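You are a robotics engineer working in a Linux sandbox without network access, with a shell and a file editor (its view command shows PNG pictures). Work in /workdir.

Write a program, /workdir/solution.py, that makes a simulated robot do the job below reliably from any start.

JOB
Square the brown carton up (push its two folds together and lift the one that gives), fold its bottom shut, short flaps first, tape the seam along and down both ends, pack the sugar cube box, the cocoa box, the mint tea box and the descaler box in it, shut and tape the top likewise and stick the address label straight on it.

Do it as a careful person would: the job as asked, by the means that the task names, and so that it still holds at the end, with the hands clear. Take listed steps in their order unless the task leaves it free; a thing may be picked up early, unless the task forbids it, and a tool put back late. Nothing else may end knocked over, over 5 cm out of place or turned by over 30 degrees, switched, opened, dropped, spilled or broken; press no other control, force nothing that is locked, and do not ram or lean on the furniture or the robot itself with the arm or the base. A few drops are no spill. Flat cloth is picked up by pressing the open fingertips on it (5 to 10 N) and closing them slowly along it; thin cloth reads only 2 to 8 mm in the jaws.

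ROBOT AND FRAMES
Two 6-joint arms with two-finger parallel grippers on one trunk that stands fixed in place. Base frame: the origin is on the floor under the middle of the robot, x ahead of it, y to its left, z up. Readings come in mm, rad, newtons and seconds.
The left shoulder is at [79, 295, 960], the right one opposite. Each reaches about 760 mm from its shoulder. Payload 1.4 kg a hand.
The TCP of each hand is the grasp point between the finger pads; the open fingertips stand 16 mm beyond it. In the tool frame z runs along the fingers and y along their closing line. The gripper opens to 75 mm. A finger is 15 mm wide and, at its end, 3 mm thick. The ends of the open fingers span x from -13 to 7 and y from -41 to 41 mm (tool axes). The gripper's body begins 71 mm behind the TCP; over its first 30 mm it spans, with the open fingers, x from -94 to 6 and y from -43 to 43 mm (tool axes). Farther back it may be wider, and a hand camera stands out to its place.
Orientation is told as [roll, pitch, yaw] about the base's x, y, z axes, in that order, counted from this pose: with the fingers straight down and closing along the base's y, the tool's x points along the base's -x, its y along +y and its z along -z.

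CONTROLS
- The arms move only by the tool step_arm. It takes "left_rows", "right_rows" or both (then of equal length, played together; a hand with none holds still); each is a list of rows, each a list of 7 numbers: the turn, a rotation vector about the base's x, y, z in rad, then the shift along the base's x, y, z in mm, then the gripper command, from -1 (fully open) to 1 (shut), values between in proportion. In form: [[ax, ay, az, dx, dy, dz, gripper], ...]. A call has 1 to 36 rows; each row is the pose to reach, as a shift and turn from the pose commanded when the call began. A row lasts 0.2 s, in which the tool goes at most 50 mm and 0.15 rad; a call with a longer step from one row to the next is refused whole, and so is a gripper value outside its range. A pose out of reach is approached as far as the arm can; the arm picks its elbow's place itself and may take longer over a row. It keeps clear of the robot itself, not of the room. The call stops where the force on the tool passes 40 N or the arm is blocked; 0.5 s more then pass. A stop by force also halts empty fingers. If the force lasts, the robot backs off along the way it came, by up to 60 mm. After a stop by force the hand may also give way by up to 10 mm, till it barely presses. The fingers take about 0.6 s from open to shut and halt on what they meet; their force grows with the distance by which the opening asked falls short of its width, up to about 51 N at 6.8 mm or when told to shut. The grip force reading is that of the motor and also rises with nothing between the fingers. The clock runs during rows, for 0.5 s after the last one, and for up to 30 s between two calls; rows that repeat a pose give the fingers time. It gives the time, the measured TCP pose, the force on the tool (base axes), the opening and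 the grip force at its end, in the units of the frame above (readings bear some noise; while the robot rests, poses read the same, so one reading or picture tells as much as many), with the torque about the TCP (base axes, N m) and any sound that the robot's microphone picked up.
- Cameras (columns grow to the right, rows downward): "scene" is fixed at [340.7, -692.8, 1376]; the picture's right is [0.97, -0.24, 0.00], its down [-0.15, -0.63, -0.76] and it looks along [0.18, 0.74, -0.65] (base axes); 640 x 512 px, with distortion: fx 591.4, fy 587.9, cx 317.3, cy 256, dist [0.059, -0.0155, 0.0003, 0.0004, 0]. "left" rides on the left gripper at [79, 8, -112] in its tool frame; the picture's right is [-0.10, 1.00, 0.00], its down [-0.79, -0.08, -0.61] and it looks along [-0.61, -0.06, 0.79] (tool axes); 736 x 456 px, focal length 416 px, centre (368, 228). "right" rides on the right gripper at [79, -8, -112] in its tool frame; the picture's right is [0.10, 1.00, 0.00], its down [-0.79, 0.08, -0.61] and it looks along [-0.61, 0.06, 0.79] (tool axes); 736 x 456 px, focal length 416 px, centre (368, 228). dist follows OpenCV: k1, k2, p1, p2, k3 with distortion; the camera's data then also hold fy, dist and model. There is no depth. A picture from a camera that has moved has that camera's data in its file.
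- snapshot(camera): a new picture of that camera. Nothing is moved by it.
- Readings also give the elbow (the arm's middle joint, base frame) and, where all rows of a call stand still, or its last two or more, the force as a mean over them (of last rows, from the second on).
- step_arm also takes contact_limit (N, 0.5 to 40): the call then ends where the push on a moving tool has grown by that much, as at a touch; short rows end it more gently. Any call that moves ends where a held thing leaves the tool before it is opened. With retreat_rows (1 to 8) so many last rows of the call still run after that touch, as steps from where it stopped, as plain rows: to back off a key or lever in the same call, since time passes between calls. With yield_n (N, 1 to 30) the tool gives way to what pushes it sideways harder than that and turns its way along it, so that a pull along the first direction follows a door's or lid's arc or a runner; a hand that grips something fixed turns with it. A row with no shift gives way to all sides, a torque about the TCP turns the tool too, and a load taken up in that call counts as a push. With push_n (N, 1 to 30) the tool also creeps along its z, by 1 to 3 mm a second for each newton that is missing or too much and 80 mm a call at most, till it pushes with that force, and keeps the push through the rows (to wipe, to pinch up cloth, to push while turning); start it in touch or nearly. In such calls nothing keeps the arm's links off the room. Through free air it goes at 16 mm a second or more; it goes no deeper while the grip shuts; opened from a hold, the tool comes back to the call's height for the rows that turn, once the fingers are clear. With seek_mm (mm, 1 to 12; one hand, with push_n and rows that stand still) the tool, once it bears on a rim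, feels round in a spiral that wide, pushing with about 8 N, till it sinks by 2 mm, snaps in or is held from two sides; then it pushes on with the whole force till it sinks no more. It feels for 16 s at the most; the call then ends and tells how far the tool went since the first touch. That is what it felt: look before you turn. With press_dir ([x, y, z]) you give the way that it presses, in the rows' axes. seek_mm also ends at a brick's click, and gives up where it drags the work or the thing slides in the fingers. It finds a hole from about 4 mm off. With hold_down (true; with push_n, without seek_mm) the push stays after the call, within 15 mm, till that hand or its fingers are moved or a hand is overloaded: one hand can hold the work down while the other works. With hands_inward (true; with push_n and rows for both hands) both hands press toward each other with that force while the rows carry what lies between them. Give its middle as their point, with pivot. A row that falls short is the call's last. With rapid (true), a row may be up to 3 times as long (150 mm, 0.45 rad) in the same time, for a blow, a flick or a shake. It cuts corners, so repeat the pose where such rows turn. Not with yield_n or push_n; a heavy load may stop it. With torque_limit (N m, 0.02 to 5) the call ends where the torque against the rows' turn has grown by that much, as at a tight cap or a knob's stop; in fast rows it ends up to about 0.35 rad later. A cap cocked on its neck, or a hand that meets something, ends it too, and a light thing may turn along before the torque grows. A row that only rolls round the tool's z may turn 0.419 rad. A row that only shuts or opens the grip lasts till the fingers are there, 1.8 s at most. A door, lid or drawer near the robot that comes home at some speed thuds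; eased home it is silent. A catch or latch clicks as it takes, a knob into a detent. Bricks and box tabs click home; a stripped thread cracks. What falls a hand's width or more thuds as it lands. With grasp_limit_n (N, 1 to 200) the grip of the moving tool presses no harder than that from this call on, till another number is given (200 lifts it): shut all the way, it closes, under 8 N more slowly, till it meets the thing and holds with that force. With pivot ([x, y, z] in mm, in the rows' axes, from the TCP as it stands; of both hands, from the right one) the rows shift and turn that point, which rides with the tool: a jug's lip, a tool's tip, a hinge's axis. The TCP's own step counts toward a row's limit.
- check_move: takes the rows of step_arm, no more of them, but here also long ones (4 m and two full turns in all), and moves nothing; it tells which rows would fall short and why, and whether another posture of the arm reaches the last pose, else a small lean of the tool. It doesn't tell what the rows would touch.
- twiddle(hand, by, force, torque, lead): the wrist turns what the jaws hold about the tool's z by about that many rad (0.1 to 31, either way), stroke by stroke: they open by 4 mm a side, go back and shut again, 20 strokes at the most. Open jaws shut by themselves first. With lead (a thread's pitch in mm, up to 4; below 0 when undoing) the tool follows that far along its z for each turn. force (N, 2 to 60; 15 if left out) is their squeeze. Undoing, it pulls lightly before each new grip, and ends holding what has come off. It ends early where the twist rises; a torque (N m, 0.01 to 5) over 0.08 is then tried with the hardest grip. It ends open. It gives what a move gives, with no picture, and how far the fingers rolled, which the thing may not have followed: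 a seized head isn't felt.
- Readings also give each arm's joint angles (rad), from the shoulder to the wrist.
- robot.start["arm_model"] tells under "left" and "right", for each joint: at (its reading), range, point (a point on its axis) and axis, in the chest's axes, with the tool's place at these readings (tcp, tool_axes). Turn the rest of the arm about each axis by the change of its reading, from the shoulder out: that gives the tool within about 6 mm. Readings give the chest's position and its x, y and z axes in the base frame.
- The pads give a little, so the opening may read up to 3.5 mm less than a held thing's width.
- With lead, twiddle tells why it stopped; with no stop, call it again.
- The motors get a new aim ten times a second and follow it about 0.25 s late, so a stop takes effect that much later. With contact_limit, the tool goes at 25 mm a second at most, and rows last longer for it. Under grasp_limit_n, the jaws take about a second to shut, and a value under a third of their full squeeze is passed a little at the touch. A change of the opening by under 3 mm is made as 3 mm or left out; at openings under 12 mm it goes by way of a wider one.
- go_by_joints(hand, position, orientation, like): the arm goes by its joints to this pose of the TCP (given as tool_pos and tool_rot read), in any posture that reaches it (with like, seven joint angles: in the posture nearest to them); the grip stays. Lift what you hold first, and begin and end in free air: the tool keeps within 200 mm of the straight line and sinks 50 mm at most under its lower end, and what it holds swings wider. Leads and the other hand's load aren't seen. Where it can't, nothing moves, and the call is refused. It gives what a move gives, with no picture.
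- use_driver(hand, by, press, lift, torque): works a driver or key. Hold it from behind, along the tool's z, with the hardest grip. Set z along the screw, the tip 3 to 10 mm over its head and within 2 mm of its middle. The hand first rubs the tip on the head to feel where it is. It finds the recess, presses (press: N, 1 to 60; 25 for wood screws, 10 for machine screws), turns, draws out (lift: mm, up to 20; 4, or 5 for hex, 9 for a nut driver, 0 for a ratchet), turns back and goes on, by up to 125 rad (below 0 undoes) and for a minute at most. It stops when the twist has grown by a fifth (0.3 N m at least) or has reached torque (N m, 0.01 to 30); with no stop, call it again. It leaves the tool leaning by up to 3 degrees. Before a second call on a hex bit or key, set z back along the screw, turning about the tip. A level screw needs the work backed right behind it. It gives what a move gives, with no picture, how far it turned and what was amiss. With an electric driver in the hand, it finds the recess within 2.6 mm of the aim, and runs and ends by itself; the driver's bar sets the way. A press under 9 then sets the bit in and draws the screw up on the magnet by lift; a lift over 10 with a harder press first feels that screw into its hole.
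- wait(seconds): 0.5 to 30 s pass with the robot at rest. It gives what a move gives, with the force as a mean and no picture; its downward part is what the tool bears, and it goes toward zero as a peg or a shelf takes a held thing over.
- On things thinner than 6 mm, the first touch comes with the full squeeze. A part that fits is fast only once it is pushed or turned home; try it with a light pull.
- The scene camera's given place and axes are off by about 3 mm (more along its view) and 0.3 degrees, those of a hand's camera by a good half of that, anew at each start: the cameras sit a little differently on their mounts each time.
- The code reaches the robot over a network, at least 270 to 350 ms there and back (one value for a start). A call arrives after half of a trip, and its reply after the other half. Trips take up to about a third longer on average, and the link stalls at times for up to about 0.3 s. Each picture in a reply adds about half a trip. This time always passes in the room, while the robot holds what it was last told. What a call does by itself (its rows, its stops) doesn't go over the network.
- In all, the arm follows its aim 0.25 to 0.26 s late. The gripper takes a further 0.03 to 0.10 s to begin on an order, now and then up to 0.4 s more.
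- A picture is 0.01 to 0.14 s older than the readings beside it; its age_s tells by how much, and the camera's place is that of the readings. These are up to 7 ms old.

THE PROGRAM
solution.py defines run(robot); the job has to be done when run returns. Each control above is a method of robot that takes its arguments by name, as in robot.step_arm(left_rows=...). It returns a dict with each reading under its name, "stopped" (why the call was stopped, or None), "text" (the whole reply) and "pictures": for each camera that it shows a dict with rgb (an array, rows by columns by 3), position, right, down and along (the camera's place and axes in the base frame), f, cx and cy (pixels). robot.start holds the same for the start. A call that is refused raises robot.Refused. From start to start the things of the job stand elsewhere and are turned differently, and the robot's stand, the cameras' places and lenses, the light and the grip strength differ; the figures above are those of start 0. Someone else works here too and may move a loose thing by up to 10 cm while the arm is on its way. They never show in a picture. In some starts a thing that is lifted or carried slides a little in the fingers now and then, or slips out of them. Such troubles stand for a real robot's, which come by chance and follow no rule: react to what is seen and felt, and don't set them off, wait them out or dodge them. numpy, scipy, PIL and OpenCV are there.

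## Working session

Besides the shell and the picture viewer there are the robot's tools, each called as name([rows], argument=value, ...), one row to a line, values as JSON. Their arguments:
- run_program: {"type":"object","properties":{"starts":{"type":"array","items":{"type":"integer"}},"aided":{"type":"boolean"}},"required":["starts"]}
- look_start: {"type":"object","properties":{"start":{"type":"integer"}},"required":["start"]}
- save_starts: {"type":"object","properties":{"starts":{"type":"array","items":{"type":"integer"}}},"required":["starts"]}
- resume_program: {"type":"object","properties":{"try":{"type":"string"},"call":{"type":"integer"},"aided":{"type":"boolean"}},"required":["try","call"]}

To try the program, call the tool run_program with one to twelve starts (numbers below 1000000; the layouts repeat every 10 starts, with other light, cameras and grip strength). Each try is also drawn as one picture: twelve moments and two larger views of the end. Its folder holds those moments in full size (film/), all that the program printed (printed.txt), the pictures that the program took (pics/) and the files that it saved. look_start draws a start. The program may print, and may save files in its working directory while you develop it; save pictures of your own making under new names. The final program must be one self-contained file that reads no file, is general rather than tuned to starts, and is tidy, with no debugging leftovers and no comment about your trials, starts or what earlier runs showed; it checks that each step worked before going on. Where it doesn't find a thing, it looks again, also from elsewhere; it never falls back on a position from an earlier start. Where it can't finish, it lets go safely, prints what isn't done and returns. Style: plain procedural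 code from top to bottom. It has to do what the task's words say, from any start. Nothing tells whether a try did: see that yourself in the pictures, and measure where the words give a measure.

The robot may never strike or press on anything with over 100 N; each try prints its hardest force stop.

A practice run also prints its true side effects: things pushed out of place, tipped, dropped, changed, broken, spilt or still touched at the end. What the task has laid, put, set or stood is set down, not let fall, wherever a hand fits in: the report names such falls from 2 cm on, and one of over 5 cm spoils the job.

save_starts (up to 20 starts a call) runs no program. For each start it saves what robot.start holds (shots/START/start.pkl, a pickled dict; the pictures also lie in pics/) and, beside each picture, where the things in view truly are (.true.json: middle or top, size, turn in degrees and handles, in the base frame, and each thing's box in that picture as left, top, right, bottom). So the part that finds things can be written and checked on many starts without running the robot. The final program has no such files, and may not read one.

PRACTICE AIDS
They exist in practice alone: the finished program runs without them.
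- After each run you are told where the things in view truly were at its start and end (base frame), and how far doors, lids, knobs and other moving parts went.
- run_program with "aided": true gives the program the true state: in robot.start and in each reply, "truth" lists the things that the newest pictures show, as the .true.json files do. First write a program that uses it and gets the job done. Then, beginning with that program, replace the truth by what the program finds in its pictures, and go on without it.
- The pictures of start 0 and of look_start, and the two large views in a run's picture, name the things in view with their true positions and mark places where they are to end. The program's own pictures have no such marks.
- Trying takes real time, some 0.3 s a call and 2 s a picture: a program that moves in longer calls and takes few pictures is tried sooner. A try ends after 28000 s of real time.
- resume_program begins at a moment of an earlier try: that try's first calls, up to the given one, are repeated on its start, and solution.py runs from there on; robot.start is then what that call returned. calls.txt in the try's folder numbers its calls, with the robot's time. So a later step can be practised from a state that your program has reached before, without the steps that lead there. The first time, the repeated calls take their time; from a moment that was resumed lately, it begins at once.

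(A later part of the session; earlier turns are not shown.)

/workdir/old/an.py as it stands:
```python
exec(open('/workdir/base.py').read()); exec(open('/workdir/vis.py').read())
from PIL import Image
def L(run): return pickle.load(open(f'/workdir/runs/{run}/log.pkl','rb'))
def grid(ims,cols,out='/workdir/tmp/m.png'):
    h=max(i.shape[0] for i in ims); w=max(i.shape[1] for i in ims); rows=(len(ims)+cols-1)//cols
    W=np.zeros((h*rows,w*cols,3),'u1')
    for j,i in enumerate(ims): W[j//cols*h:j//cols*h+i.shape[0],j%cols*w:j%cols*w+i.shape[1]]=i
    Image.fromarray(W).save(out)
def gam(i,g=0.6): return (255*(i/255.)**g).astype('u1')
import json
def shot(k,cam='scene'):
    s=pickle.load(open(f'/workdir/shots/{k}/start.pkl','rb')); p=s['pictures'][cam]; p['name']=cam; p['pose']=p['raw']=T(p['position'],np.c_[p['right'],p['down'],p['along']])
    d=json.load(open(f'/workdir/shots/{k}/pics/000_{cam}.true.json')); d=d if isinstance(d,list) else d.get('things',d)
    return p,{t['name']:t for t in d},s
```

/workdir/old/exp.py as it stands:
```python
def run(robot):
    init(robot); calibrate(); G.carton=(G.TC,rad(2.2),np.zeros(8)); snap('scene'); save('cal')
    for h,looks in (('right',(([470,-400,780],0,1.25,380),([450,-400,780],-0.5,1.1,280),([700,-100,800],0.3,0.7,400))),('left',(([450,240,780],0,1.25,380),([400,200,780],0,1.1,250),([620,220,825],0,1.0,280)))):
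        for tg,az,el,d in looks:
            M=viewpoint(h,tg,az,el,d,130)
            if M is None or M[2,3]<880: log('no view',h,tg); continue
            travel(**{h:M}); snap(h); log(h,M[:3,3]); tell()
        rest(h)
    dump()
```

```bash
cd /workdir && sed -n 235,505p steps.py
```

```text
    """An open hand flat on an end wall of the carton, which has been turned over by so much."""
    s=SIDE[h]; angle=rad(100); lean=np.arcsin(min(np.sin(rad(24)),0.215/-np.cos(angle+turned)))
    R=M[:3,:3]@Ry(angle-PI)@Rx(-s*(PI/2-lean))@Rz(s*PI/2)@DOWN
    return press(h,tip(ap(M,[grab[0],s*(108+out),grab[1]]),R,NAIL),-M[:3,1]*s*force)
def tumble_way(M,N):
    """The carton's frames and turns as it is lifted at M, turned a quarter away from the robot, and set down at N."""
    way=[]
    for t in np.linspace(0,1,21):
        A=blend(M,N@pose([0,0,0],Ry(PI/2)),t); A[2,3]=TABLE+24+(M[2,3]-TABLE)*np.cos(t*PI/2)+(N[2,3]-TABLE)*np.sin(t*PI/2); way.append((A,t*PI/2))
    return way+[(shift(way[-1][0],-EZ*26),PI/2)]
def tumble(to_lie):
    """Turn the carton over by a quarter between the hands: from lying on to its top flaps, or from there to lying."""
    if lying(G.carton)==to_lie: return
    grab=GRAB[to_lie]; points=surroundings()
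    def holdable(M):
        yield from spaced(panels(placed(M)),points,6)
        for h in SIDE: yield from fitness(h,36,[clamp_pose(h,M,0,grab,20),clamp_pose(h,M,0,grab,0,9)],points)
        yield 1-max(0,abs(azimuth(M[:3,0]))-0.4)*3
    station(places(500,-30,middle()[2,3],[90]),holdable); M=middle()
    def ratings(N):
        end=N@pose([0,0,0],Ry(PI/2)); yield from spaced(panels(placed(end)),points)
        for h in SIDE: yield from fitness(h,36,[clamp_pose(h,end,PI/2,grab,14)],points)
        for h in SIDE: yield from fitness(h,36,(clamp_pose(h,*at,grab,0,9) for at in tumble_way(M,N)[:2:-3]),points)
    way=tumble_way(M,best(places(*((480,-20,828) if to_lie else(435,-20,877)),[90]),ratings)); expect(placed(shift(way[-1][0],EZ*2)))
    def both(way,*how): return {h:[clamp_pose(h,*at,grab,*how) for at in way] for h in SIDE}
    travel({'left':36,'right':36},**{h:clamp_pose(h,M,0,grab,20) for h in SIDE}); confirm_carton()
    move(15,**both([(M,0)],8)); settle('left','right'); move(4,**both([(M,0)])); move(8,hold=2,**both([(M,0)],0,9))
    span=norm(ap(here('left'),NAIL)-ap(here('right'),NAIL)); log('  clamp',span); require(abs(span-216)<22,'the hands do not hold the carton')
    move(10,**both(way[:-1],0,9)); move(4,hold=2,**both(way[-1:],0,9)); move(8,**both(way[-1:])); move(8,**both([way[-1],way[-2]],14))
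    review(*G.outcomes,G.carton); require(lying(G.carton)==to_lie,'the carton has not turned over')
def stand_pose(M,N,t,back=0.):
    """The left hand on the upper long flap of the carton, on its way from lying at M to standing at N."""
    A=blend(M,N@pose([0,0,0],Ry(PI/2)),t); A[2,3]=TABLE+53.7*np.sin(t*PI/2)+78.2*np.cos(t*PI/2)
    return A@pose([-114,-20,76.6],facing(-0.58,PI/2,-PI/2))@pose([0,0,-back])
def stand_fitness(M,N,points):
    yield from fitness('left',36,(stand_pose(M,N,*at) for at in((0,60),(0,),(1,55),(1,),(.25,),(.5,),(.75,))),points)
    yield from spaced([*panels(placed(M)),*panels(placed(N@pose([0,0,0],Ry(PI/2))))],points)
def stand_up():
    """Pull the lying carton up by a flap on to its taped bottom."""
    if not lying(G.carton): return
    points=surroundings(); goal=best(*pack_places(placed(shift(middle(),-EZ*24.5)@pose([0,0,0],Ry(PI/2)))))
    slide(best(places(500,-50,828,[118,124,112]),lambda M: stand_fitness(M,pose([*goal[:2,3],803.7],M[:3,:3]),points))); M=middle()
    halfway=[pose([*place[:2,3],803.7],blend(goal,M,t)[:3,:3]) for place in(goal,*places(440,-50,0,[90])) for t in(0,0.5,1)]
    N=best(halfway[:120],lambda N: stand_fitness(M,N,points)); expect(placed(N@pose([0,0,0],Ry(PI/2))))
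    travel({'left':36},left=stand_pose(M,N,0,60)); confirm_carton()
    move(12,left=stand_pose(M,N,0,45)); settle('left'); move(10,left=stand_pose(M,N,0)); settle('left'); pinch_card('left')
    move(10,0.06,1,left=[press('left',stand_pose(M,N,t),EZ*0.6*(1-t)) for t in np.linspace(0,1,13)])
    move(5,hold=1,left=press('left',G.aim['left'],-EZ*0.5)); grip('left',24); move(12,left=stand_pose(M,N,1,55))
    review(*G.outcomes,G.carton); require(not lying(G.carton),'the carton has not stood up')
def pinch_card(h):
    grip(h,0); require(1<width(h)<6,'the fingers did not get the flap')

#### Folding the flaps
def short_flap_pose(h,M,R,angle,force=0.,off=0.,radius=60,face=1):
    """A shut hand on the outer (face 1) or inner (-1) face of an upper short flap that stands at this angle."""
    s=SIDE[h]; along=np.array([0,-s*np.sin(angle),np.cos(angle)]); normal=M[:3,:3]@[0,s*np.cos(angle),np.sin(angle)]*face
    return press(h,touch(ap(M,[0,s*106.6,47]+along*radius)+normal*(1.6+off),normal,M[:3,:3]@R),-normal*force)
def splay_pose(h,M,lean,out,force=0.,off=0.,radius=64):
    R=facing(-PI/2,lean) if h=='left' else Rx(np.interp(out,[0,1,2],[-0.12,0,0.3]))@facing(0,lean)
    return short_flap_pose(h,M,R,-out,force,off,radius,-1)
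# How far each short flap is bent outward; it springs back to six tenths of that.
SPLAY={'left':rad(120),'right':rad(88)}
def splay_fitness(h,M,lean,points): return fitness(h,0,(splay_pose(h,M,lean,*at) for at in((0,0,16,100),(0.5,3),(1.2,4),(SPLAY[h],4.5))),points)
def splay_leans(M,points):
    """How far each hand leans to splay its flap, and how well that will do. The wrists come close to each other."""
    options=np.arange(0.25,0.9,0.1); rated={h:[min(1,*splay_fitness(h,M,lean,points)) for lean in options] for h in SIDE}
    def ratings(pair):
        yield from(rated[h][k] for h,k in zip(SIDE,pair))
        arms=[angles(h,splay_pose(h,M,options[k],0,0,16,100)) for h,k in zip(SIDE,pair)]
        if all(q is not None for q in arms): yield (balls_gap(*map(links,SIDE,arms))-14-6*G.tries)/14
    pair=best(sorted(product(range(len(options)),repeat=2),key=sum),ratings)
    return dict(zip(SIDE,options[list(pair)])),min(ratings(pair))
def splay():
    """Bend the short top flaps outward, out of the way of the hand that packs."""
    flaps=upper_flaps(G.carton)[2:]; rest=-0.6*np.array(list(SPLAY.values()))
    if all(G.carton.flaps[flaps]<rest+0.3): return
    station(*pack_places(G.carton)); M=middle(); lean,_=splay_leans(M,surroundings())
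    start=dict(zip(SIDE,np.clip(-G.carton.flaps[flaps],0,1))); expect(folded(flaps,rest))
    def both(*stages): return {h:[splay_pose(h,M,lean[h],max(start[h],part*SPLAY[h]),*how) for part,*how in stages] for h in SIDE}
    travel({'left':0,'right':0},**{h:way[0] for h,way in both((0,0,16,100)).items()}); confirm_carton(); settle('left','right')
    move(10,**both((0,0,14),(0,0,4))); outs={h:np.clip(rad(range(0,121,10)),start[h],SPLAY[h]) for h in SIDE}
    move(10,hold=1,**{h:[splay_pose(h,M,lean[h],out,np.interp(out,[0,0.5,2.1],[0,3.2,4.8])) for out in outs[h]] for h in SIDE}); wait(5)
    move(10,**both((0.83,2.8),(0.71,1.2),(0.58,),(0.5,0,25))); move(15,**{h:toward(h,G.aim[h],EZ*50) for h in SIDE})
    review(*G.outcomes); require(all(G.carton.flaps[flaps]<rest+0.35),'a short flap still stands up')
def fold_postures(h,M,keys):
    """Heading and tilt of a hand at each of these angles of its short flap, clear of the long flaps."""
    points=surroundings(); long=cloud(panels(G.carton)[4+upper_flaps(G.carton)[:2]],8); chosen=[]
    options=[np.array(posture) for posture in product(np.arange(0,2.35,0.1),np.arange(0.15,1.1,0.1))]
    for angle in keys[::-1]:
        usual=[1.3,np.interp(angle,[-1.5,0,1.2,2.3,2.65],[0.9,1.05,0.8,0.75,0.3])]; later=chosen[0] if chosen else(angle,np.array(usual))
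        def ratings(posture):
            for t in(0,0.5):
                between=posture*(1-t)+later[1]*t if chosen else posture; a=angle*(1-t)+later[0]*t; R=facing(-SIDE[h]*between[0],between[1])
                P=short_flap_pose(h,M,R,a,0,0,102 if a==keys[0] else 60); yield from fitness(h,0,[P],points)
                yield reachable(h,short_flap_pose(h,M,R,a,(max(4.5,2*a+0.3)-keys[0])*(a>=0))); yield hand_gaps(P,0,long).min()/9
        chosen.insert(0,(angle,best(sorted(options,key=lambda posture: norm(posture-usual)+norm(posture-later[1])/2),ratings)))
    log('  postures',h,[p for _,p in chosen])
    return np.array([posture for _,posture in chosen]).T
def fold_short(farthest):
    """Press both short flaps in past level and hold them there, so that they stay down."""
    M=middle(); flaps=upper_flaps(G.carton)[2:]; splayed=dict(zip(SIDE,np.maximum(-G.carton.flaps[flaps],0))); rest=farthest*0.62
    keys={h:[-splayed[h]-0.33,0,0.7,1.4,farthest] for h in SIDE}; postures={h:fold_postures(h,M,keys[h]) for h in SIDE}; expect(folded(flaps,rest))
    def at(h,angle,*how):
        heading,tilt=(np.interp(angle,keys[h],values) for values in postures[h])
        return short_flap_pose(h,M,facing(-SIDE[h]*heading,tilt),angle,*how)
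    travel({'left':0,'right':0},**{h:at(h,keys[h][0],0,0,102) for h in SIDE}); confirm_carton(); settle('left','right')
    move(10,**{h:[at(h,keys[h][0]*(1-t),2*t*splayed[h],0,max(80-66*t,58-3*G.tries)) for t in np.linspace(0,1,7)] for h in SIDE})
    move(10,**{h:[at(h,rad(a),min(4,a/10+3*splayed[h])) for a in range(0,61,10)] for h in SIDE})
    move(10,hold=2,**{h:[at(h,a,0.5+a*2+splayed[h],0,np.interp(a,[1.2,2,2.3,2.6],[60,55,55,60])) for a in np.linspace(rad(70),farthest,9)] for h in SIDE}); wait(30)
    log('  short',[ap(inv(M)@here(h),TIP) for h in SIDE])
    move(10,**{h:[at(h,*stage) for stage in((farthest-0.26,3.5,0,55),(farthest-0.52,2,0,55),(rest,0,0,55),(rest,0,15,50))] for h in SIDE})
    move(12,**{h:toward(h,G.aim[h],EZ*70+M[:3,1]*SIDE[h]*20) for h in SIDE})
    review(*G.outcomes); require(G.carton.flaps[flaps].min()>rad(55),'a short flap has not stayed down')
def roll_pose(M,side,angle,back=0.,force=0.):
    """The left hand on the end of the far (side 1) or near (-1) long flap."""
    P=M@pose([side*(76.6-52*np.sin(angle)),94,50.5+52*np.cos(angle)],Ry(-side*angle)@facing(-PI/2,rad(72)))
    return press('left',P@pose([0,0,-back]),-EZ*force)
def keep_pose(M,z,force=0.): return press('right',tip(ap(M,[-24,0,z]),M[:3,:3]@facing(0,0.4),NAIL),-EZ*force)
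def fold_long(side):
    """Roll a long flap down over the short ones; it springs back to about halfway."""
    flaps=upper_flaps(G.carton); flap=flaps[(side+1)//2]
    if G.carton.flaps[flap]>rad(30): return
    place_for_taping(); M=middle(); start=G.carton.flaps[flap]
    expect(folded(flap,rad(43))); springy=side>0 and G.carton.flaps[flaps[2:]].min()<rad(88)
    travel({'left':40},left=roll_pose(M,side,start,50))
    if springy: travel({'right':75},right=keep_pose(M,90))
    confirm_carton()
    if springy: move(10,right=keep_pose(M,70)); settle('right'); move(6,hold=1,right=[keep_pose(M,48),keep_pose(M,36,2)])
    move(12,left=roll_pose(M,side,start,36)); settle('left'); move(10,left=roll_pose(M,side,start)); settle('left'); pinch_card('left')
    move(8,0.07,2,left=[roll_pose(M,side,a,0,3) for a in np.linspace(start+0.05,rad(78),9)]); wait(3)
    move(8,0.06,1,left=[roll_pose(M,side,rad(a),0,force) for a,force in((66,1.5),(56,0.7),(47,0))])
    grip('left',16); move(10,left=[roll_pose(M,side,rad(47),42),shift(roll_pose(M,side,rad(47),60),EZ*15)])
    if springy: move(12,right=[keep_pose(M,55),shift(keep_pose(M,140),-M[:3,0]*25)])
    review(*G.outcomes); require(G.carton.flaps[flap]>rad(25),'a long flap has not stayed down')

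#### Taping
# The hand's pose in the gun's frame: for taping, and turned about for carrying it.
TAPE_GRASP=pose([-190,32.5,-7],DOWN@Rz(PI))
def carry_grasp(tilt=35): return pose([-190-tilt*0.186,32.5,-7],Ry(-rad(tilt))@DOWN)
def take_gun(grasp):
    inspect('tape gun','right',[-165,45,0],330)
    P=G.things['tape gun']@grasp; travel({'right':50},right=shift(P,EZ*70))
    move(15,right=shift(P,EZ*12)); settle('right'); move(5,right=P); settle('right'); grip('right',0)
    require(17<width('right')<27,'the fingers did not get the handle')
    hold('right','tape gun',grasp,GUN_BALLS); G.weight['right']=(4.5,ap(inv(grasp),[-125,50,0])); move(8,right=shift(P,EZ*40))
def gun_fitness(place,grasps,points): return fitness('right',50,(shift(place@grasp,EZ*z) for grasp in grasps for z in(0,70)),points)
def carry_gun(place):
    """Take the gun to a place, by a grasp that is within reach at both ends."""
    points=surroundings('tape gun'); grasps=[carry_grasp(tilt) for tilt in(35,20,50,5)]+[TAPE_GRASP]
    def ratings(grasp): return(2*rating for A in(G.things['tape gun'],place) for rating in gun_fitness(A,[grasp],points))
    take_gun(best(grasps,ratings)); lay('right',place)
def turn_gun():
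    """Lay the gun so that it can be taken for taping."""
    home=G.homes['tape gun']; points=surroundings('tape gun'); others=np.r_[points,cloud(panels(G.carton))]
    if min(gun_fitness(G.things['tape gun'],[TAPE_GRASP],points))>0.5: return
    options=sorted(product(range(0,-101,-20),[-25],rad(range(20,81,6))),key=lambda x: 60*x[2]-x[0])
    def ratings(place):
        yield from gun_fitness(place,(TAPE_GRASP,carry_grasp()),points); yield from spaced(ap(place,GUN_SOLIDS),others,50)
    carry_gun(best((slid(home,*x,HUB) for x in options),ratings))
def return_gun():
    home=G.homes['tape gun']
    if alike(G.things['tape gun'],home,15,0.1): return
    carry_gun(home); park(); find('tape gun')
    require(alike(G.things['tape gun'],home,25,0.17),'the tape gun is not back in its place')
def gun_pose(M,y,z,lean):
    """The gun with its roller at (y, z) over the carton's seam and its handle leaning toward the left end."""
    x=-EZ*np.cos(lean)-EY*np.sin(lean); up=EZ*np.sin(lean)-EY*np.cos(lean)
    return M@pose([0,y,z],np.c_[x,up,np.cross(x,up)])
def roller_pose(M,grasp,y,z,lean,force=(0,0)): return press('right',gun_pose(M,y,z,lean)@grasp,M[:3,:3]@np.r_[0,force],inv(grasp)[:3,3])
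def straddle_pose(M,y,z,force=0.): return press('left',tip(ap(M,[0,y,z]),M[:3,:3]@facing(-PI/2,0.55),NAIL),-EZ*force)
def aside_pose(M): return toward('left',tip(ap(M,[100,30,100]),facing(-PI/2,1.1)),M[:3,0]*40)
def steady_pose(M,z,force=0.): return press('left',tip(ap(M,[45,-25,z]),facing(-1.6,1.28)),-EZ*force)
def steady(M):
    """Bear down on the carton: harder while it is empty, and less hard where the arm counts that as being blocked."""
    for force in np.array([1,0.8,0.6])*(12 if M[2,3]>TABLE+100 else 8):
        try: move(8,hold=1,left=[steady_pose(M,58),steady_pose(M,58,force)]); return
        except Trouble: continue
def gun_gap(P,guns):
    """Least distance from the left arm, with its hand at P, to the gun in any of these poses."""
    if room('left',P)<0: return -99.
    return min(balls_gap(links('left',angles('left',P)),np.c_[ap(gun,GUN_BALLS[:,:3]),GUN_BALLS[:,3]]) for gun in guns)
# How far the gun leans at the far edge, and on the far end, where its blade must stay off the wall.
GUN_LEAN,WALL_LEAN=rad(57),rad(62)
def place_for_taping():
    """Bring the carton to where the long flaps can be rolled down and the seam taped."""
    points=surroundings(); others=surroundings('tape gun'); on_flaps=middle()[2,3]>TABLE+100
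    def ratings(M):
        yield reachable('right',roller_pose(M,TAPE_GRASP,121,1,WALL_LEAN,(-5,0)))*3
        yield reachable('left',steady_pose(M,58,12)); yield (gun_gap(steady_pose(M,58),[gun_pose(M,y,58,GUN_LEAN) for y in(92,123)])+8)/22
        if on_flaps: yield max(reachable('right',shove_pose('right',M,(-1.2,tilt),7),shove_pose('right',M,(-1.2,tilt),0,25)) for tilt in(0.7,0.9,1.15))
        guns=[gun_pose(M,*at) for at in((-150,16,0),(-119,6,0),(-100,64,0),(92,64,GUN_LEAN),(121,1,GUN_LEAN),(139,1,rad(30)))]
        yield from fitness('right',22,[P@TAPE_GRASP for P in guns]+[keep_pose(M,90)],others)
        yield from fitness('left',40,[steady_pose(M,52),aside_pose(M),straddle_pose(M,45,118),straddle_pose(M,45,52,13)],points)
        yield from fitness('left',40,(roll_pose(M,side,a,back) for side in(1,-1) for a,back in((0,50),(0,0),(rad(78),0),(rad(47),60))),points)
        yield from spaced(panels(placed(M)),points); yield from spaced([part for P in guns for part in ap(P,GUN_SOLIDS)],others,12)
    station(places(505,-100,middle()[2,3],[140,145,135,150,130]),ratings)
def sight_gun():
    """The grasp by which the right hand truly holds the gun, from where the left camera sees the tape over its roller."""
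    grasp=G.held['right'].grasp; p=snap('left'); p['open']=arm_shadow(p,'left',joints('left'))==0; p=without(p,panels(G.carton))
    across=np.arange(-60,61); pixels=project(p,ap(here('right')@inv(grasp),[[(x,-10,z) for z in across] for x in range(-60,1,4)]))
    profile=(lookup(p['open'],pixels)*(lookup(coloured(p,'tape'),pixels)-0.5)).mean(0); score=np.convolve(profile,np.ones(49),'same')
    log('  gun aside',across[score.argmax()],'score %.1f'%score.max())
    return shift(grasp,-EZ*(across[score.argmax()] if score.max()>5 else 4))
def straddle(M):
    """Hold both long flaps down with the left hand, one under each finger."""
    move(10,left=straddle_pose(M,45,100)); settle('left')
    for z,force,opening in((88,1,66),(78,4,60),(68,7,52),(60,9,44),(54,11,38),(52,13,34)): move(8,openings={'left':opening},left=straddle_pose(M,45,z,force))
    held=ap(inv(M)@here('left'),NAIL); log('  straddle',held); require(held[2]<60,'the long flaps do not go down')
    see_carton(*G.outcomes,retreat=False)
def run_gun():
    """Hold the long flaps down, run the gun up one end, along the seam and down the other end, and cut."""
    M=middle(); grasp=G.held['right'].grasp; push=5; down=8; tail=6; line=steer=0.
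    def roller(*at): return roller_pose(shift(M,M[:3,0]*(line+steer)),grasp,*at)
    def found(): return ap(inv(M)@here('right'),inv(grasp)[:3,3])
    def roll(stride,*stages):
        """Take the roller through these stages, steer it back toward its line, and tell where it has got to."""
        nonlocal steer
        move(stride,0.04,1,right=[roller(*at) for at in stages]); steer=np.clip(steer+0.6*(line-found()[0]),-15,15); log('  roll',found(),round(steer))
        return found()[1:]
    def round_edge(start,lean,depth):
        """Feel the roller on round an edge until it is this deep under the face that it leaves, whose angle from upright is start."""
        def normal(a): return np.array([np.sin(a),np.cos(a)])
        place=first=found()[1:]; lead=6
        for _ in range(18):
            sunk=(first-place)@normal(start)
            if sunk>depth: return place
            a=start+np.arccos(np.clip(1-(sunk-1)/17,0,1)); onward=normal(a+PI/2)
            before,place=place,roll(8,(*(place+lead*onward),lean,0.5*onward-3.5*normal(min(a+0.3*(sunk>3),start+PI/2))))
            lead=lead+4 if(place-before)@onward<2.5 else 6
        raise Trouble('the roller does not go round an edge')
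    expect(folded(upper_flaps(G.carton),SHUT))
    travel({'left':68},right=toward('right',roller(-140,60,0),EZ*45),left=straddle_pose(M,45,118)); grasp=sight_gun()
    move(15,right=[roller(-150,z,0) for z in(60,tail+10)]); confirm_carton(); straddle(M); M=middle(); listen()
    # The tape rips off its roll as long as it is being laid, and snaps where it parts.
    for line,force in((0,push),(0,6.5),(11,6),(-11,6)):
        steer=0.; move(10,right=roller(-128,tail,0)); settle('right',point=inv(grasp)[:3,3])
        roll(4,(-119,tail,0),*[(-119,tail,0,(force,0))]*2); log('  touch',found())
        if 'rip' in listen(): break
    else: raise Trouble('the tape does not catch on the carton')
    roll(4,(-119,42,0,(push,0))); top=round_edge(-PI/2,0,20)[1]; sounds=[listen()]
    for y in(-70,-40,-10): roll(5,(y,top,0,(0,-down)))
    # The tape now holds the flaps. The left hand makes way, and steadies the carton from behind the gun.
    move(10,left=[straddle_pose(M,45,50,4),straddle_pose(M,45,52),straddle_pose(M,60,85)]); travel({'left':0},left=aside_pose(M))
    for part in np.linspace(0,1,13)[1:].reshape(3,4): roll(5,*[(95*t-10,top,GUN_LEAN*t,(0,-down)) for t in part])
    roll(5,(92,top,GUN_LEAN,(0,-push))); move(12,left=[steady_pose(M,z) for z in(90,64)]); settle('left'); steady(M)
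    round_edge(0,GUN_LEAN,4); sounds.append(listen()); log('  far')
    roll(5,(122,35,WALL_LEAN)); aim=14; y,z=roll(4,(119,31,WALL_LEAN,(-push,0)),(119,aim,WALL_LEAN,(-push,0)))
    for _ in range(4):
        if z<2 or 'snap' in G.heard: break
        aim-=min(z,10); y,z=roll(4,(119,aim,WALL_LEAN,(-push,0)))
    log('  down',y,z)
    for lean in rad([50,43,36,29,22]):
        if 'snap' not in G.heard: roll(4,(y+max(0,rad(42)-lean)*26,z,lean,(-3,0)))
    sounds.append(listen().partition('snap')[0]); log('  sounds',sounds)
    G.taped=all(sound.count('rip')>=least and 'snap' not in sound for sound,least in zip(sounds,(1,6,2)))
    move(6,right=roller(y+18,z,rad(30))); move(12,left=[steady_pose(M,z) for z in(58,85)]); park('left'); move(12,right=roller(y+25,z+90,rad(30)))
def far_tail():
    """How far the left camera sees the tape go down the carton's far end."""
    M=middle(); p=overlook('left',ap(M,[0,108,20]),230,0,0.7); park()
    if p is None: return 0
    strips=[share(p,'tape',[ap(M,block((-12,108,z),(12,108.2,z+4)))]) for z in range(44,-30,-4)]; log('  tail',np.array(strips))
    return 4+4*np.sum(np.greater(strips,0.4))
def tape():
    """Tape the seam at the upper end of the carton, and see that the tape lies on it."""
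    if not G.taped:
        turn_gun(); place_for_taping(); take_gun(TAPE_GRASP); run_gun(); lay('right',G.held['right'].source)
    review(folded(upper_flaps(G.carton),SHUT)); scene=snap('scene'); whole,G.taped=G.taped,False
    seam=[share(scene,'tape',[ap(middle(),block((-12,y,52),(12,y+15,52.2)))]) for y in range(-97,90,15)]; log('  seam',np.array(seam)); log('  far tail',far_tail())
    require(whole,'the tape did not run off in one piece'); require(min(seam)>0.3,'the tape does not cover the seam')

#### Packing
```

```bash
cd /workdir && sed -n 505,590p steps.py; cat dev.py exp.py an.py
```

```text
#### Packing
# For each box: its place in the carton, and the tilt of the hand that brings it.
SLOTS={'sugar cube box':(-31,48,0.06),'cocoa box':(31,48,0.06),'mint tea box':(31,-48,0.41),'descaler box':(-31,-48,0.41)}
def box_grasp(name):
    _,y,tilt=SLOTS[name]; return pose([6*np.sign(y),0,G.sizes[name][2]/2-3],facing(0,tilt))
def stow_pose(M,name,x,y,z,lean=0.):
    """The hand with a box whose lowest edge is at height z over (x, y) of the carton, leaning away from the long wall."""
    size=G.sizes[name]; pitch=max(0,np.interp(z,[-15,15,70],[0,0.2,0.4])-SLOTS[name][2])
    return M@pose([x,y,z+size[2]/2+size[1]/2*abs(np.sin(lean))],Rz(-PI/2)@Rx(lean)@Ry(-pitch))@box_grasp(name)
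def stow_way(name):
    x,y,_=SLOTS[name]; lean=0.24*np.sign(x)
    return [(0,110,108),(0,0.6*y,70),(0.9*x,y,15,lean),(x,y,-12,lean),(x,y,-48,lean)]
def pack_places(c):
    """Places for the standing carton c, rated by whether all slots are within reach and its splayed flaps leave the boxes free."""
    points=surroundings(); c=folded(upper_flaps(c)[2:],[-0.6*SPLAY[h] for h in SIDE],c)
    picks=[shift(G.things[name]@box_grasp(name),EZ*z) for name in BOXES if name in G.things for z in(0,50)]
    def ratings(M):
        yield from fitness('left',60,(stow_pose(M,name,*at) for name in BOXES for at in stow_way(name)[::2]),points)
        walls=panels(placed(M,c)); yield from spaced(walls,points); walls=cloud(walls,20)
        for P in picks: yield hand_gaps(P,75,walls).min()/12
        yield splay_leans(M,points)[1]
    return places(425,-40,803.7,[118,126,134,142,150,156]),ratings
def grasp_fitness(name,P,points): return fitness('left',G.sizes[name][1]+16,(P@pose([0,0,-back]) for back in(0,25,50)),points)
def take_box(name,grasp):
    """Take a box by its long sides and lift it."""
    size=G.sizes[name]; above=pose([0,0,42/grasp[2,2]])
    travel({'left':75},left=G.things[name]@grasp@above); settle('left'); spot(name,'left'); P=G.things[name]@grasp
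    move(10,openings={'left':size[1]+18},left=P@pose([0,0,-28])); settle('left'); move(8,left=P); settle('left',within=2.5); grip('left',0,grasp_limit_n=25)
    require(abs(width('left')-size[1])<5,f'the fingers did not get the {name}')
    hold('left',name,grasp,np.array([(u*(size[0]/2-20),v*8,0,26) for u in(-1,0,1) for v in(-1,1)]))
    move(12,left=[shift(P,EZ*8),shift(P@pose([0,0,-42]),EZ*8)])
def free_box(name):
    """Where the hand has no room to take a box as its slot needs it, bring it back to where it first stood."""
    place=G.things[name]; home=G.homes[name]; others=surroundings(name); points=surroundings(); M=middle()
    if alike(place,home,15,0.2) or min(grasp_fitness(name,place@box_grasp(name),np.r_[others,cloud(panels(G.carton))]))>0.3: return
    ways=sorted(product(np.arange(-0.3,0.8,0.15),(0,PI),range(-30,31,15)),key=lambda way: abs(way[0]-0.15)+way[1]+abs(way[2])/60)
    grasps=[pose([along,0,G.sizes[name][2]/2-3],facing(heading,tilt)) for tilt,heading,along in ways]
    grasp=best(grasps,lambda grasp: (rating for A in(place,home) for rating in grasp_fitness(name,A@grasp,others)))
    def aside(N):
        walls=panels(placed(N)); yield from spaced(walls,points,10)
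        yield min(hand_gaps(place@grasp@pose([0,0,-back]),75,cloud(walls,20)).min() for back in(0,50))/15
    station(places(M[0,3]+20,M[1,3]-40,M[2,3],np.degrees(azimuth(M[:3,1]))+np.array([0,12,-12])),aside)
    take_box(name,grasp); lay('left',home)
def pack(name):
    """Set a box down in its slot."""
    if name not in G.things: return
    free_box(name); station(*pack_places(G.carton)); take_box(name,box_grasp(name)); size=G.sizes[name]; M=middle(); way=stow_way(name); x,y,_,lean=way[-1]
    travel(left=stow_pose(M,name,*way[0])); confirm_carton()
    move(12,left=[stow_pose(M,name,*at) for at in way[1:3]]); settle('left'); move(6,left=[stow_pose(M,name,*at) for at in way[3:]])
    P=G.aim['left']; move(5,hold=1,left=press('left',P,-EZ*1.2)); high=here('left')[2,3]-P[2,3]; log('  stowed',high)
    require(high<12,f'the {name} does not go down into the carton')
    release('left'); grip('left',size[1]+9,grasp_limit_n=200)
    move(12,left=[stow_pose(M,name,*at) for at in((x,y,-15,lean),(0.8*x,y,10,lean),way[1],(0,90,85))])
    log('  in slot',share(snap('left'),BOXES[name][0],[ap(M@pose([x,y,size[2]/2-47],Rz(PI/2)),block(-size/2,size/2))]))

#### The label
LABEL_GRASP=tip([-43,0,0],facing(0,rad(70),-PI/2))
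def label_pose(M,height,force=0.):
    """The left hand with the label's free end on the carton's top and its held end this high."""
    y=np.sqrt(100**2-min(height-3,52)**2)-57
    return press('left',M@tip([-37,y,52.1+height],facing(-PI/2,rad(70),-PI/2)),-EZ*force)
def dab_pose(M,x,y,height,force=0.): return press('right',tip(ap(M,[x,y,52.1+height]),M[:3,:3]@facing(0.4,0.6),NAIL),-EZ*force)
def peel_label():
    """Peel the label off its feeder by the end that stands out."""
    inspect('label','left',[0,0,0],240); B=G.things['label']; P=B@LABEL_GRASP
    travel({'left':26},left=shift(P,-B[:3,0]*45)); settle('left'); move(8,left=P); settle('left'); grip('left',0)
    move(5,hold=1,left=[shift(P,EZ*up-B[:3,0]*back) for back,up in((15,0),(40,3),(70,8),(100,20),(110,60))])
    left=share(snap('scene'),'white',[ap(B,LABEL)]); log('  label left',left); snap('left')
    require(left<0.4,'the label has stayed on its feeder')
    hold('left','label',LABEL_GRASP,np.array([[0,0,0,45.],[40,0,-10,45]])); G.things['feeder']=B
def stick_label():
    """Lay the label along the carton's top and press it on."""
    require(G.held['left'],'the label has been lost'); M=middle()
    travel(left=label_pose(M,100)); confirm_carton()
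    move(8,left=label_pose(M,68)); settle('left'); move(4,hold=1,left=[label_pose(M,height) for height in(52,40,25,12,5)])
    settle('left'); move(4,hold=1,left=label_pose(M,4,1))
    travel({'right':30},right=dab_pose(M,-37,-20,35)); move(8,right=dab_pose(M,-37,-20,10)); settle('right')
    move(6,hold=1,right=[dab_pose(M,-37,-20,0,force) for force in(0,6)])
    release('left'); grip('left',8); move(4,hold=1,left=shift(label_pose(M,4),M[:3,1]*45+EZ*4)); move(12,left=shift(label_pose(M,4),M[:3,1]*70+EZ*50)); park('left')
    for y in(-45,0,20,45):
        move(10,right=[G.aim['right']]+[dab_pose(M,-37,y,10)]); move(6,hold=1,right=[dab_pose(M,-37,y,0,force) for force in(0,6)])
    move(10,right=[dab_pose(M,-37,45,height) for height in(0,40)]); review(G.carton)
    on=share(snap('scene'),'white',[ap(middle()@pose([-37,0,52.1],Rz(PI/2)),LABEL)]); log('  label on',on)
    require(on>0.4,'the label is not on the carton')

import pickle,os,time,traceback
np.set_printoptions(precision=1,suppress=True,linewidth=220)
LOGF=[]; PICS=[]; DEV=SimpleNamespace(n=0,truth={},stage='',sup={})
def log(*a):
    if not LOGF: LOGF.append(open('dbg.txt','w'))
    print(*a,file=LOGF[0],flush=True)
class Spy:
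    def __init__(s,r): s.r=r; s.start=r.start; s.Refused=getattr(r,'Refused',KeyError)
    def __getattr__(s,name):
        def call(**k):
            DEV.n+=1; r=getattr(s.r,name)(**k)
            if name=='snapshot': DEV.truth={t['name']:t for t in r.get('truth',[])}; return r
            extra=[l for l in r['text'].split('\n') if not l.startswith(('left_','right_','chest','clock','left joints','right joints'))]
            hs=[h for h in SIDE if h+'_rows' in k or k.get('hand')==h]; old=G.last; G.last=r
            log(f'#{DEV.n} t={r["clock"]:.0f}',*[f'{h[0].upper()} {here(h)[:3,3]} e={miss(h)} F={np.array(r.get(h+"_mean force",r[h+"_wrist_force"]))} w={width(h)};' for h in hs],extra or '')
            G.last=old; return r
        return call
def keep_picture(p):
    if 'keep' in vars(DEV): PICS.append(dict(n=DEV.n,stage=DEV.stage,p={k:v for k,v in p.items() if k!='open'},open=np.packbits(p['open']),truth=DEV.truth,G=pickle.dumps({k:v for k,v in vars(G).items() if k not in('robot','drawings')})))
def dump(): pickle.dump(PICS,open('log.pkl','wb'))
def save(name):
    pickle.dump((DEV.n,{k:v for k,v in vars(G).items() if k!='robot'}),open(f'st_{name}.pkl','wb')); log('SAVED',name,'call',DEV.n)
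def load(robot,path):
    DEV.n,d=pickle.load(open('/workdir/runs/'+path+'.pkl','rb')); vars(G).update(d); G.robot=Spy(robot)
    G.heard=''; G.tries=0; G.taped=False; G.rise=8.8
    if 'homes' not in d: G.homes=dict(G.things); G.homes['tape gun']=G.gun_home; G.sought=None
def true_carton(truth,c):
    t={k.replace('brown carton','').strip():v for k,v in truth.items() if k.startswith('brown carton')}; skew=c.skew; fl=c.flaps.copy()
    for n in ('left wall','right wall'):
        if n in t: skew=rad(t[n]['now'])
    if 'back wall' in t: skew=PI-rad(t['back wall']['now'])
    keys=['','right wall','back wall','left wall']+[f'{n} {e} flap' for e in('bottom','top') for n in('front','right','back','left')]
    for i,k in enumerate(keys[4:]):
        if k in t: fl[i]=rad(t[k]['now'])
    P=panels(carton(np.eye(4),skew,fl)).mean(1); idx=[i for i,k in enumerate(keys) if k in t]
    if len(idx)<3: return None
    A=P[idx]; B=np.array([t[keys[i]]['centre'] for i in idx]); R,_=Rotation.align_vectors(B-B.mean(0),A-A.mean(0))
    return carton(pose(B.mean(0)-R.apply(A.mean(0)),R.as_matrix()),skew,fl)
def true_thing(truth,name):
    t=truth.get({'tape gun':'red tape gun','label':'address label'}.get(name,name))
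    if t is None: return None
    M=pose(t['centre'],Rz(rad(t['yaw'])))
    return M@pose([141.5,-51,0]) if name=='tape gun' else M@pose([0,0,0],Rz(PI/2)) if name=='label' else M
def compare(*a):
    try: compare_(*a)
    except Exception as e: log('  compare failed',e)
def compare_(name,c=None):
    d=np.degrees
    if name=='carton':
        c=c or G.carton; t=true_carton(DEV.truth,c); M=middle(c); out=['  SEE carton',M[:3,3].round(),round(d(azimuth(M[:3,1]))),'sk',round(d(c.skew)),d(c.flaps).round().astype(int)]
        if t: N=middle(t); out+=['err',M[:3,3]-N[:3,3],round(d(azimuth(M[:3,1])-azimuth(N[:3,1])),1),'true sk',round(d(t.skew)),d(t.flaps).round().astype(int),'tilt',round(d(apart(pose([0,0,0],inv(N)[:3,:3]@t.frame[:3,:3]),pose([0,0,0],inv(M)[:3,:3]@c.frame[:3,:3]))[1]))]
        return log(*out)
    M=G.things[name]; N=true_thing(DEV.truth,name)
    log('  SEE',name,M[:3,3].round(),round(d(azimuth(M[:3,0]))),*([] if N is None else ['err',(inv(N)@M)[:3,3],round((d(azimuth((inv(N)@M)[:3,0]))+90)%180-90,1)]))
def worst_lack(h,way,w,things,given,ends):
    out=[]
    for n,q in enumerate(np.concatenate([np.linspace(a,b,20) for a,b in zip(way,way[1:])])):
        c=clearances(h,q,w,things); d=np.minimum(28,np.min([gaps+50*abs(q-end).max() for gaps,end in zip(given,ends)],0))-3-c; out.append((d.max(),n,d.argmax(),c[d.argmax()]))
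    d,n,k,c=max(out); return '' if d<5 else f"({(list(G.things)+['trunk']+['carton']*bool(G.carton)+['table','arm'])[k]} gap {c:.0f} at {n/20:.1f})"
import glob
CASES={'110_start4*/st_1':2}; LAST=99; RETRY=1
def run(robot):
    DEV.keep=1; first=0; last=LAST
    try:
        if robot.start['clock']>5:
            found={p[14:-4]:v for k,v in CASES.items() for p in glob.glob('/workdir/runs/'+k+'.pkl')}
            def unlike(k):
                r=pickle.load(open('/workdir/runs/'+k+'.pkl','rb'))[1]['last']
                return abs(r['clock']-robot.start['clock'])/3+sum(norm(np.subtract(r[h+'_tool_pos'],robot.start[h+'_tool_pos'])) for h in SIDE)
            case=min(found,key=unlike); load(robot,case); log('CASE',case,unlike(case)); first=int(case.split('_')[-1])+1; last=found[case]; hook(case)
        else: begin(Spy(robot))
        for i,(name,step,*args) in list(enumerate(JOB))[first:last+1]:
            DEV.stage=i; log('==',i,name,'%.0fs'%time.process_time(),time.strftime('%H:%M:%S'))
            if not RETRY: step(*args)
            elif not attempt(name,step,args): attempt('free the hands',free_hands,()); break
            save(str(i))
        log('== END',time.strftime('%H:%M:%S'))
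    except Exception: log(traceback.format_exc(limit=-4))
    dump()
def hook(case): pass
for f in ('core','sight','steps','main','dev'): exec(compile(open(f'/workdir/{f}.py').read(),f,'exec'))
import json
DEV.truth={}
from PIL import Image
def log(*a):
    if VERB: print(*a)
VERB=True
def fresh():
    G.__dict__.update(errors={'left':np.zeros(18),'right':np.zeros(18),'scene':np.zeros(6)},gains={},things={},carton=None,load={h:np.zeros((0,4)) for h in SIDE},sizes={n:np.array(b[1],float) for n,b in BOXES.items()})
def shot(k,cam='scene'):
    s=pickle.load(open(f'/workdir/shots/{k}/start.pkl','rb')); fresh(); G.last=s
    G.robot=SimpleNamespace(snapshot=lambda camera: s); p=snap(cam)
    d=json.load(open(f'/workdir/shots/{k}/pics/000_{cam}.true.json')); d=d if isinstance(d,list) else d.get('things',d)
    return p,{t['name']:t for t in d},s
def L(run): return pickle.load(open(f'/workdir/runs/{run}/log.pkl','rb'))
def grid(ims,cols,out='/workdir/tmp/m.png'):
    h=max(i.shape[0] for i in ims); w=max(i.shape[1] for i in ims); rows=(len(ims)+cols-1)//cols
    W=np.zeros((h*rows,w*cols,3),'u1')
    for j,i in enumerate(ims): W[j//cols*h:j//cols*h+i.shape[0],j%cols*w:j%cols*w+i.shape[1]]=i
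    Image.fromarray(W).save(out)
def gam(i,g=0.6): return (255*(i/255.)**g).astype('u1')
def draw(p,parts,img=None,col=(0,255,0)):
    if img is None: img=gam(p['rgb']); img[~p['open']]=img[~p['open']]//2+np.array([60,0,60],'u1')
    i,j,t,n=outline(p,parts,4)
    for u in project(p,between(parts,i,j,t)): cv2.circle(img,(u*4).astype(int).clip(-9999,9999).tolist(),3,col,-1,cv2.LINE_AA,2)
    return img
def small(i,f): return cv2.resize(i,None,fx=f,fy=f,interpolation=cv2.INTER_AREA)
def restore(e):
    vars(G).update(pickle.loads(e['G'])); p=dict(e['p']); n=p['rgb'].shape[:2]; p['open']=np.unpackbits(e['open'])[:n[0]*n[1]].reshape(n)>0; DEV.truth=e['truth']
    if not hasattr(G,'drawings'): G.drawings=np.zeros((512,640),bool)
    return p
def plot(curves,size=(440,260)):
    img=np.full((size[1],size[0],3),255,'u1'); X=np.degrees(np.arange(-1.6,2.3,0.03))
    def at(x,y): return np.c_[(np.asarray(x)+95)/230*size[0],size[1]-(np.asarray(y)+100)/340*size[1]].astype('i4')
    for a in(-90,-45,0,45,90): cv2.polylines(img,[at([a,a],[-100,240])],0,(200,200,200))
    for y in(0,100): cv2.polylines(img,[at([-95,135],[y,y])],0,(200,200,200))
    for j,col in enumerate([(255,0,0),(0,160,0),(0,0,255),(0,0,0)]): cv2.polylines(img,[at(X,curves[j])],0,col)
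    return img
```

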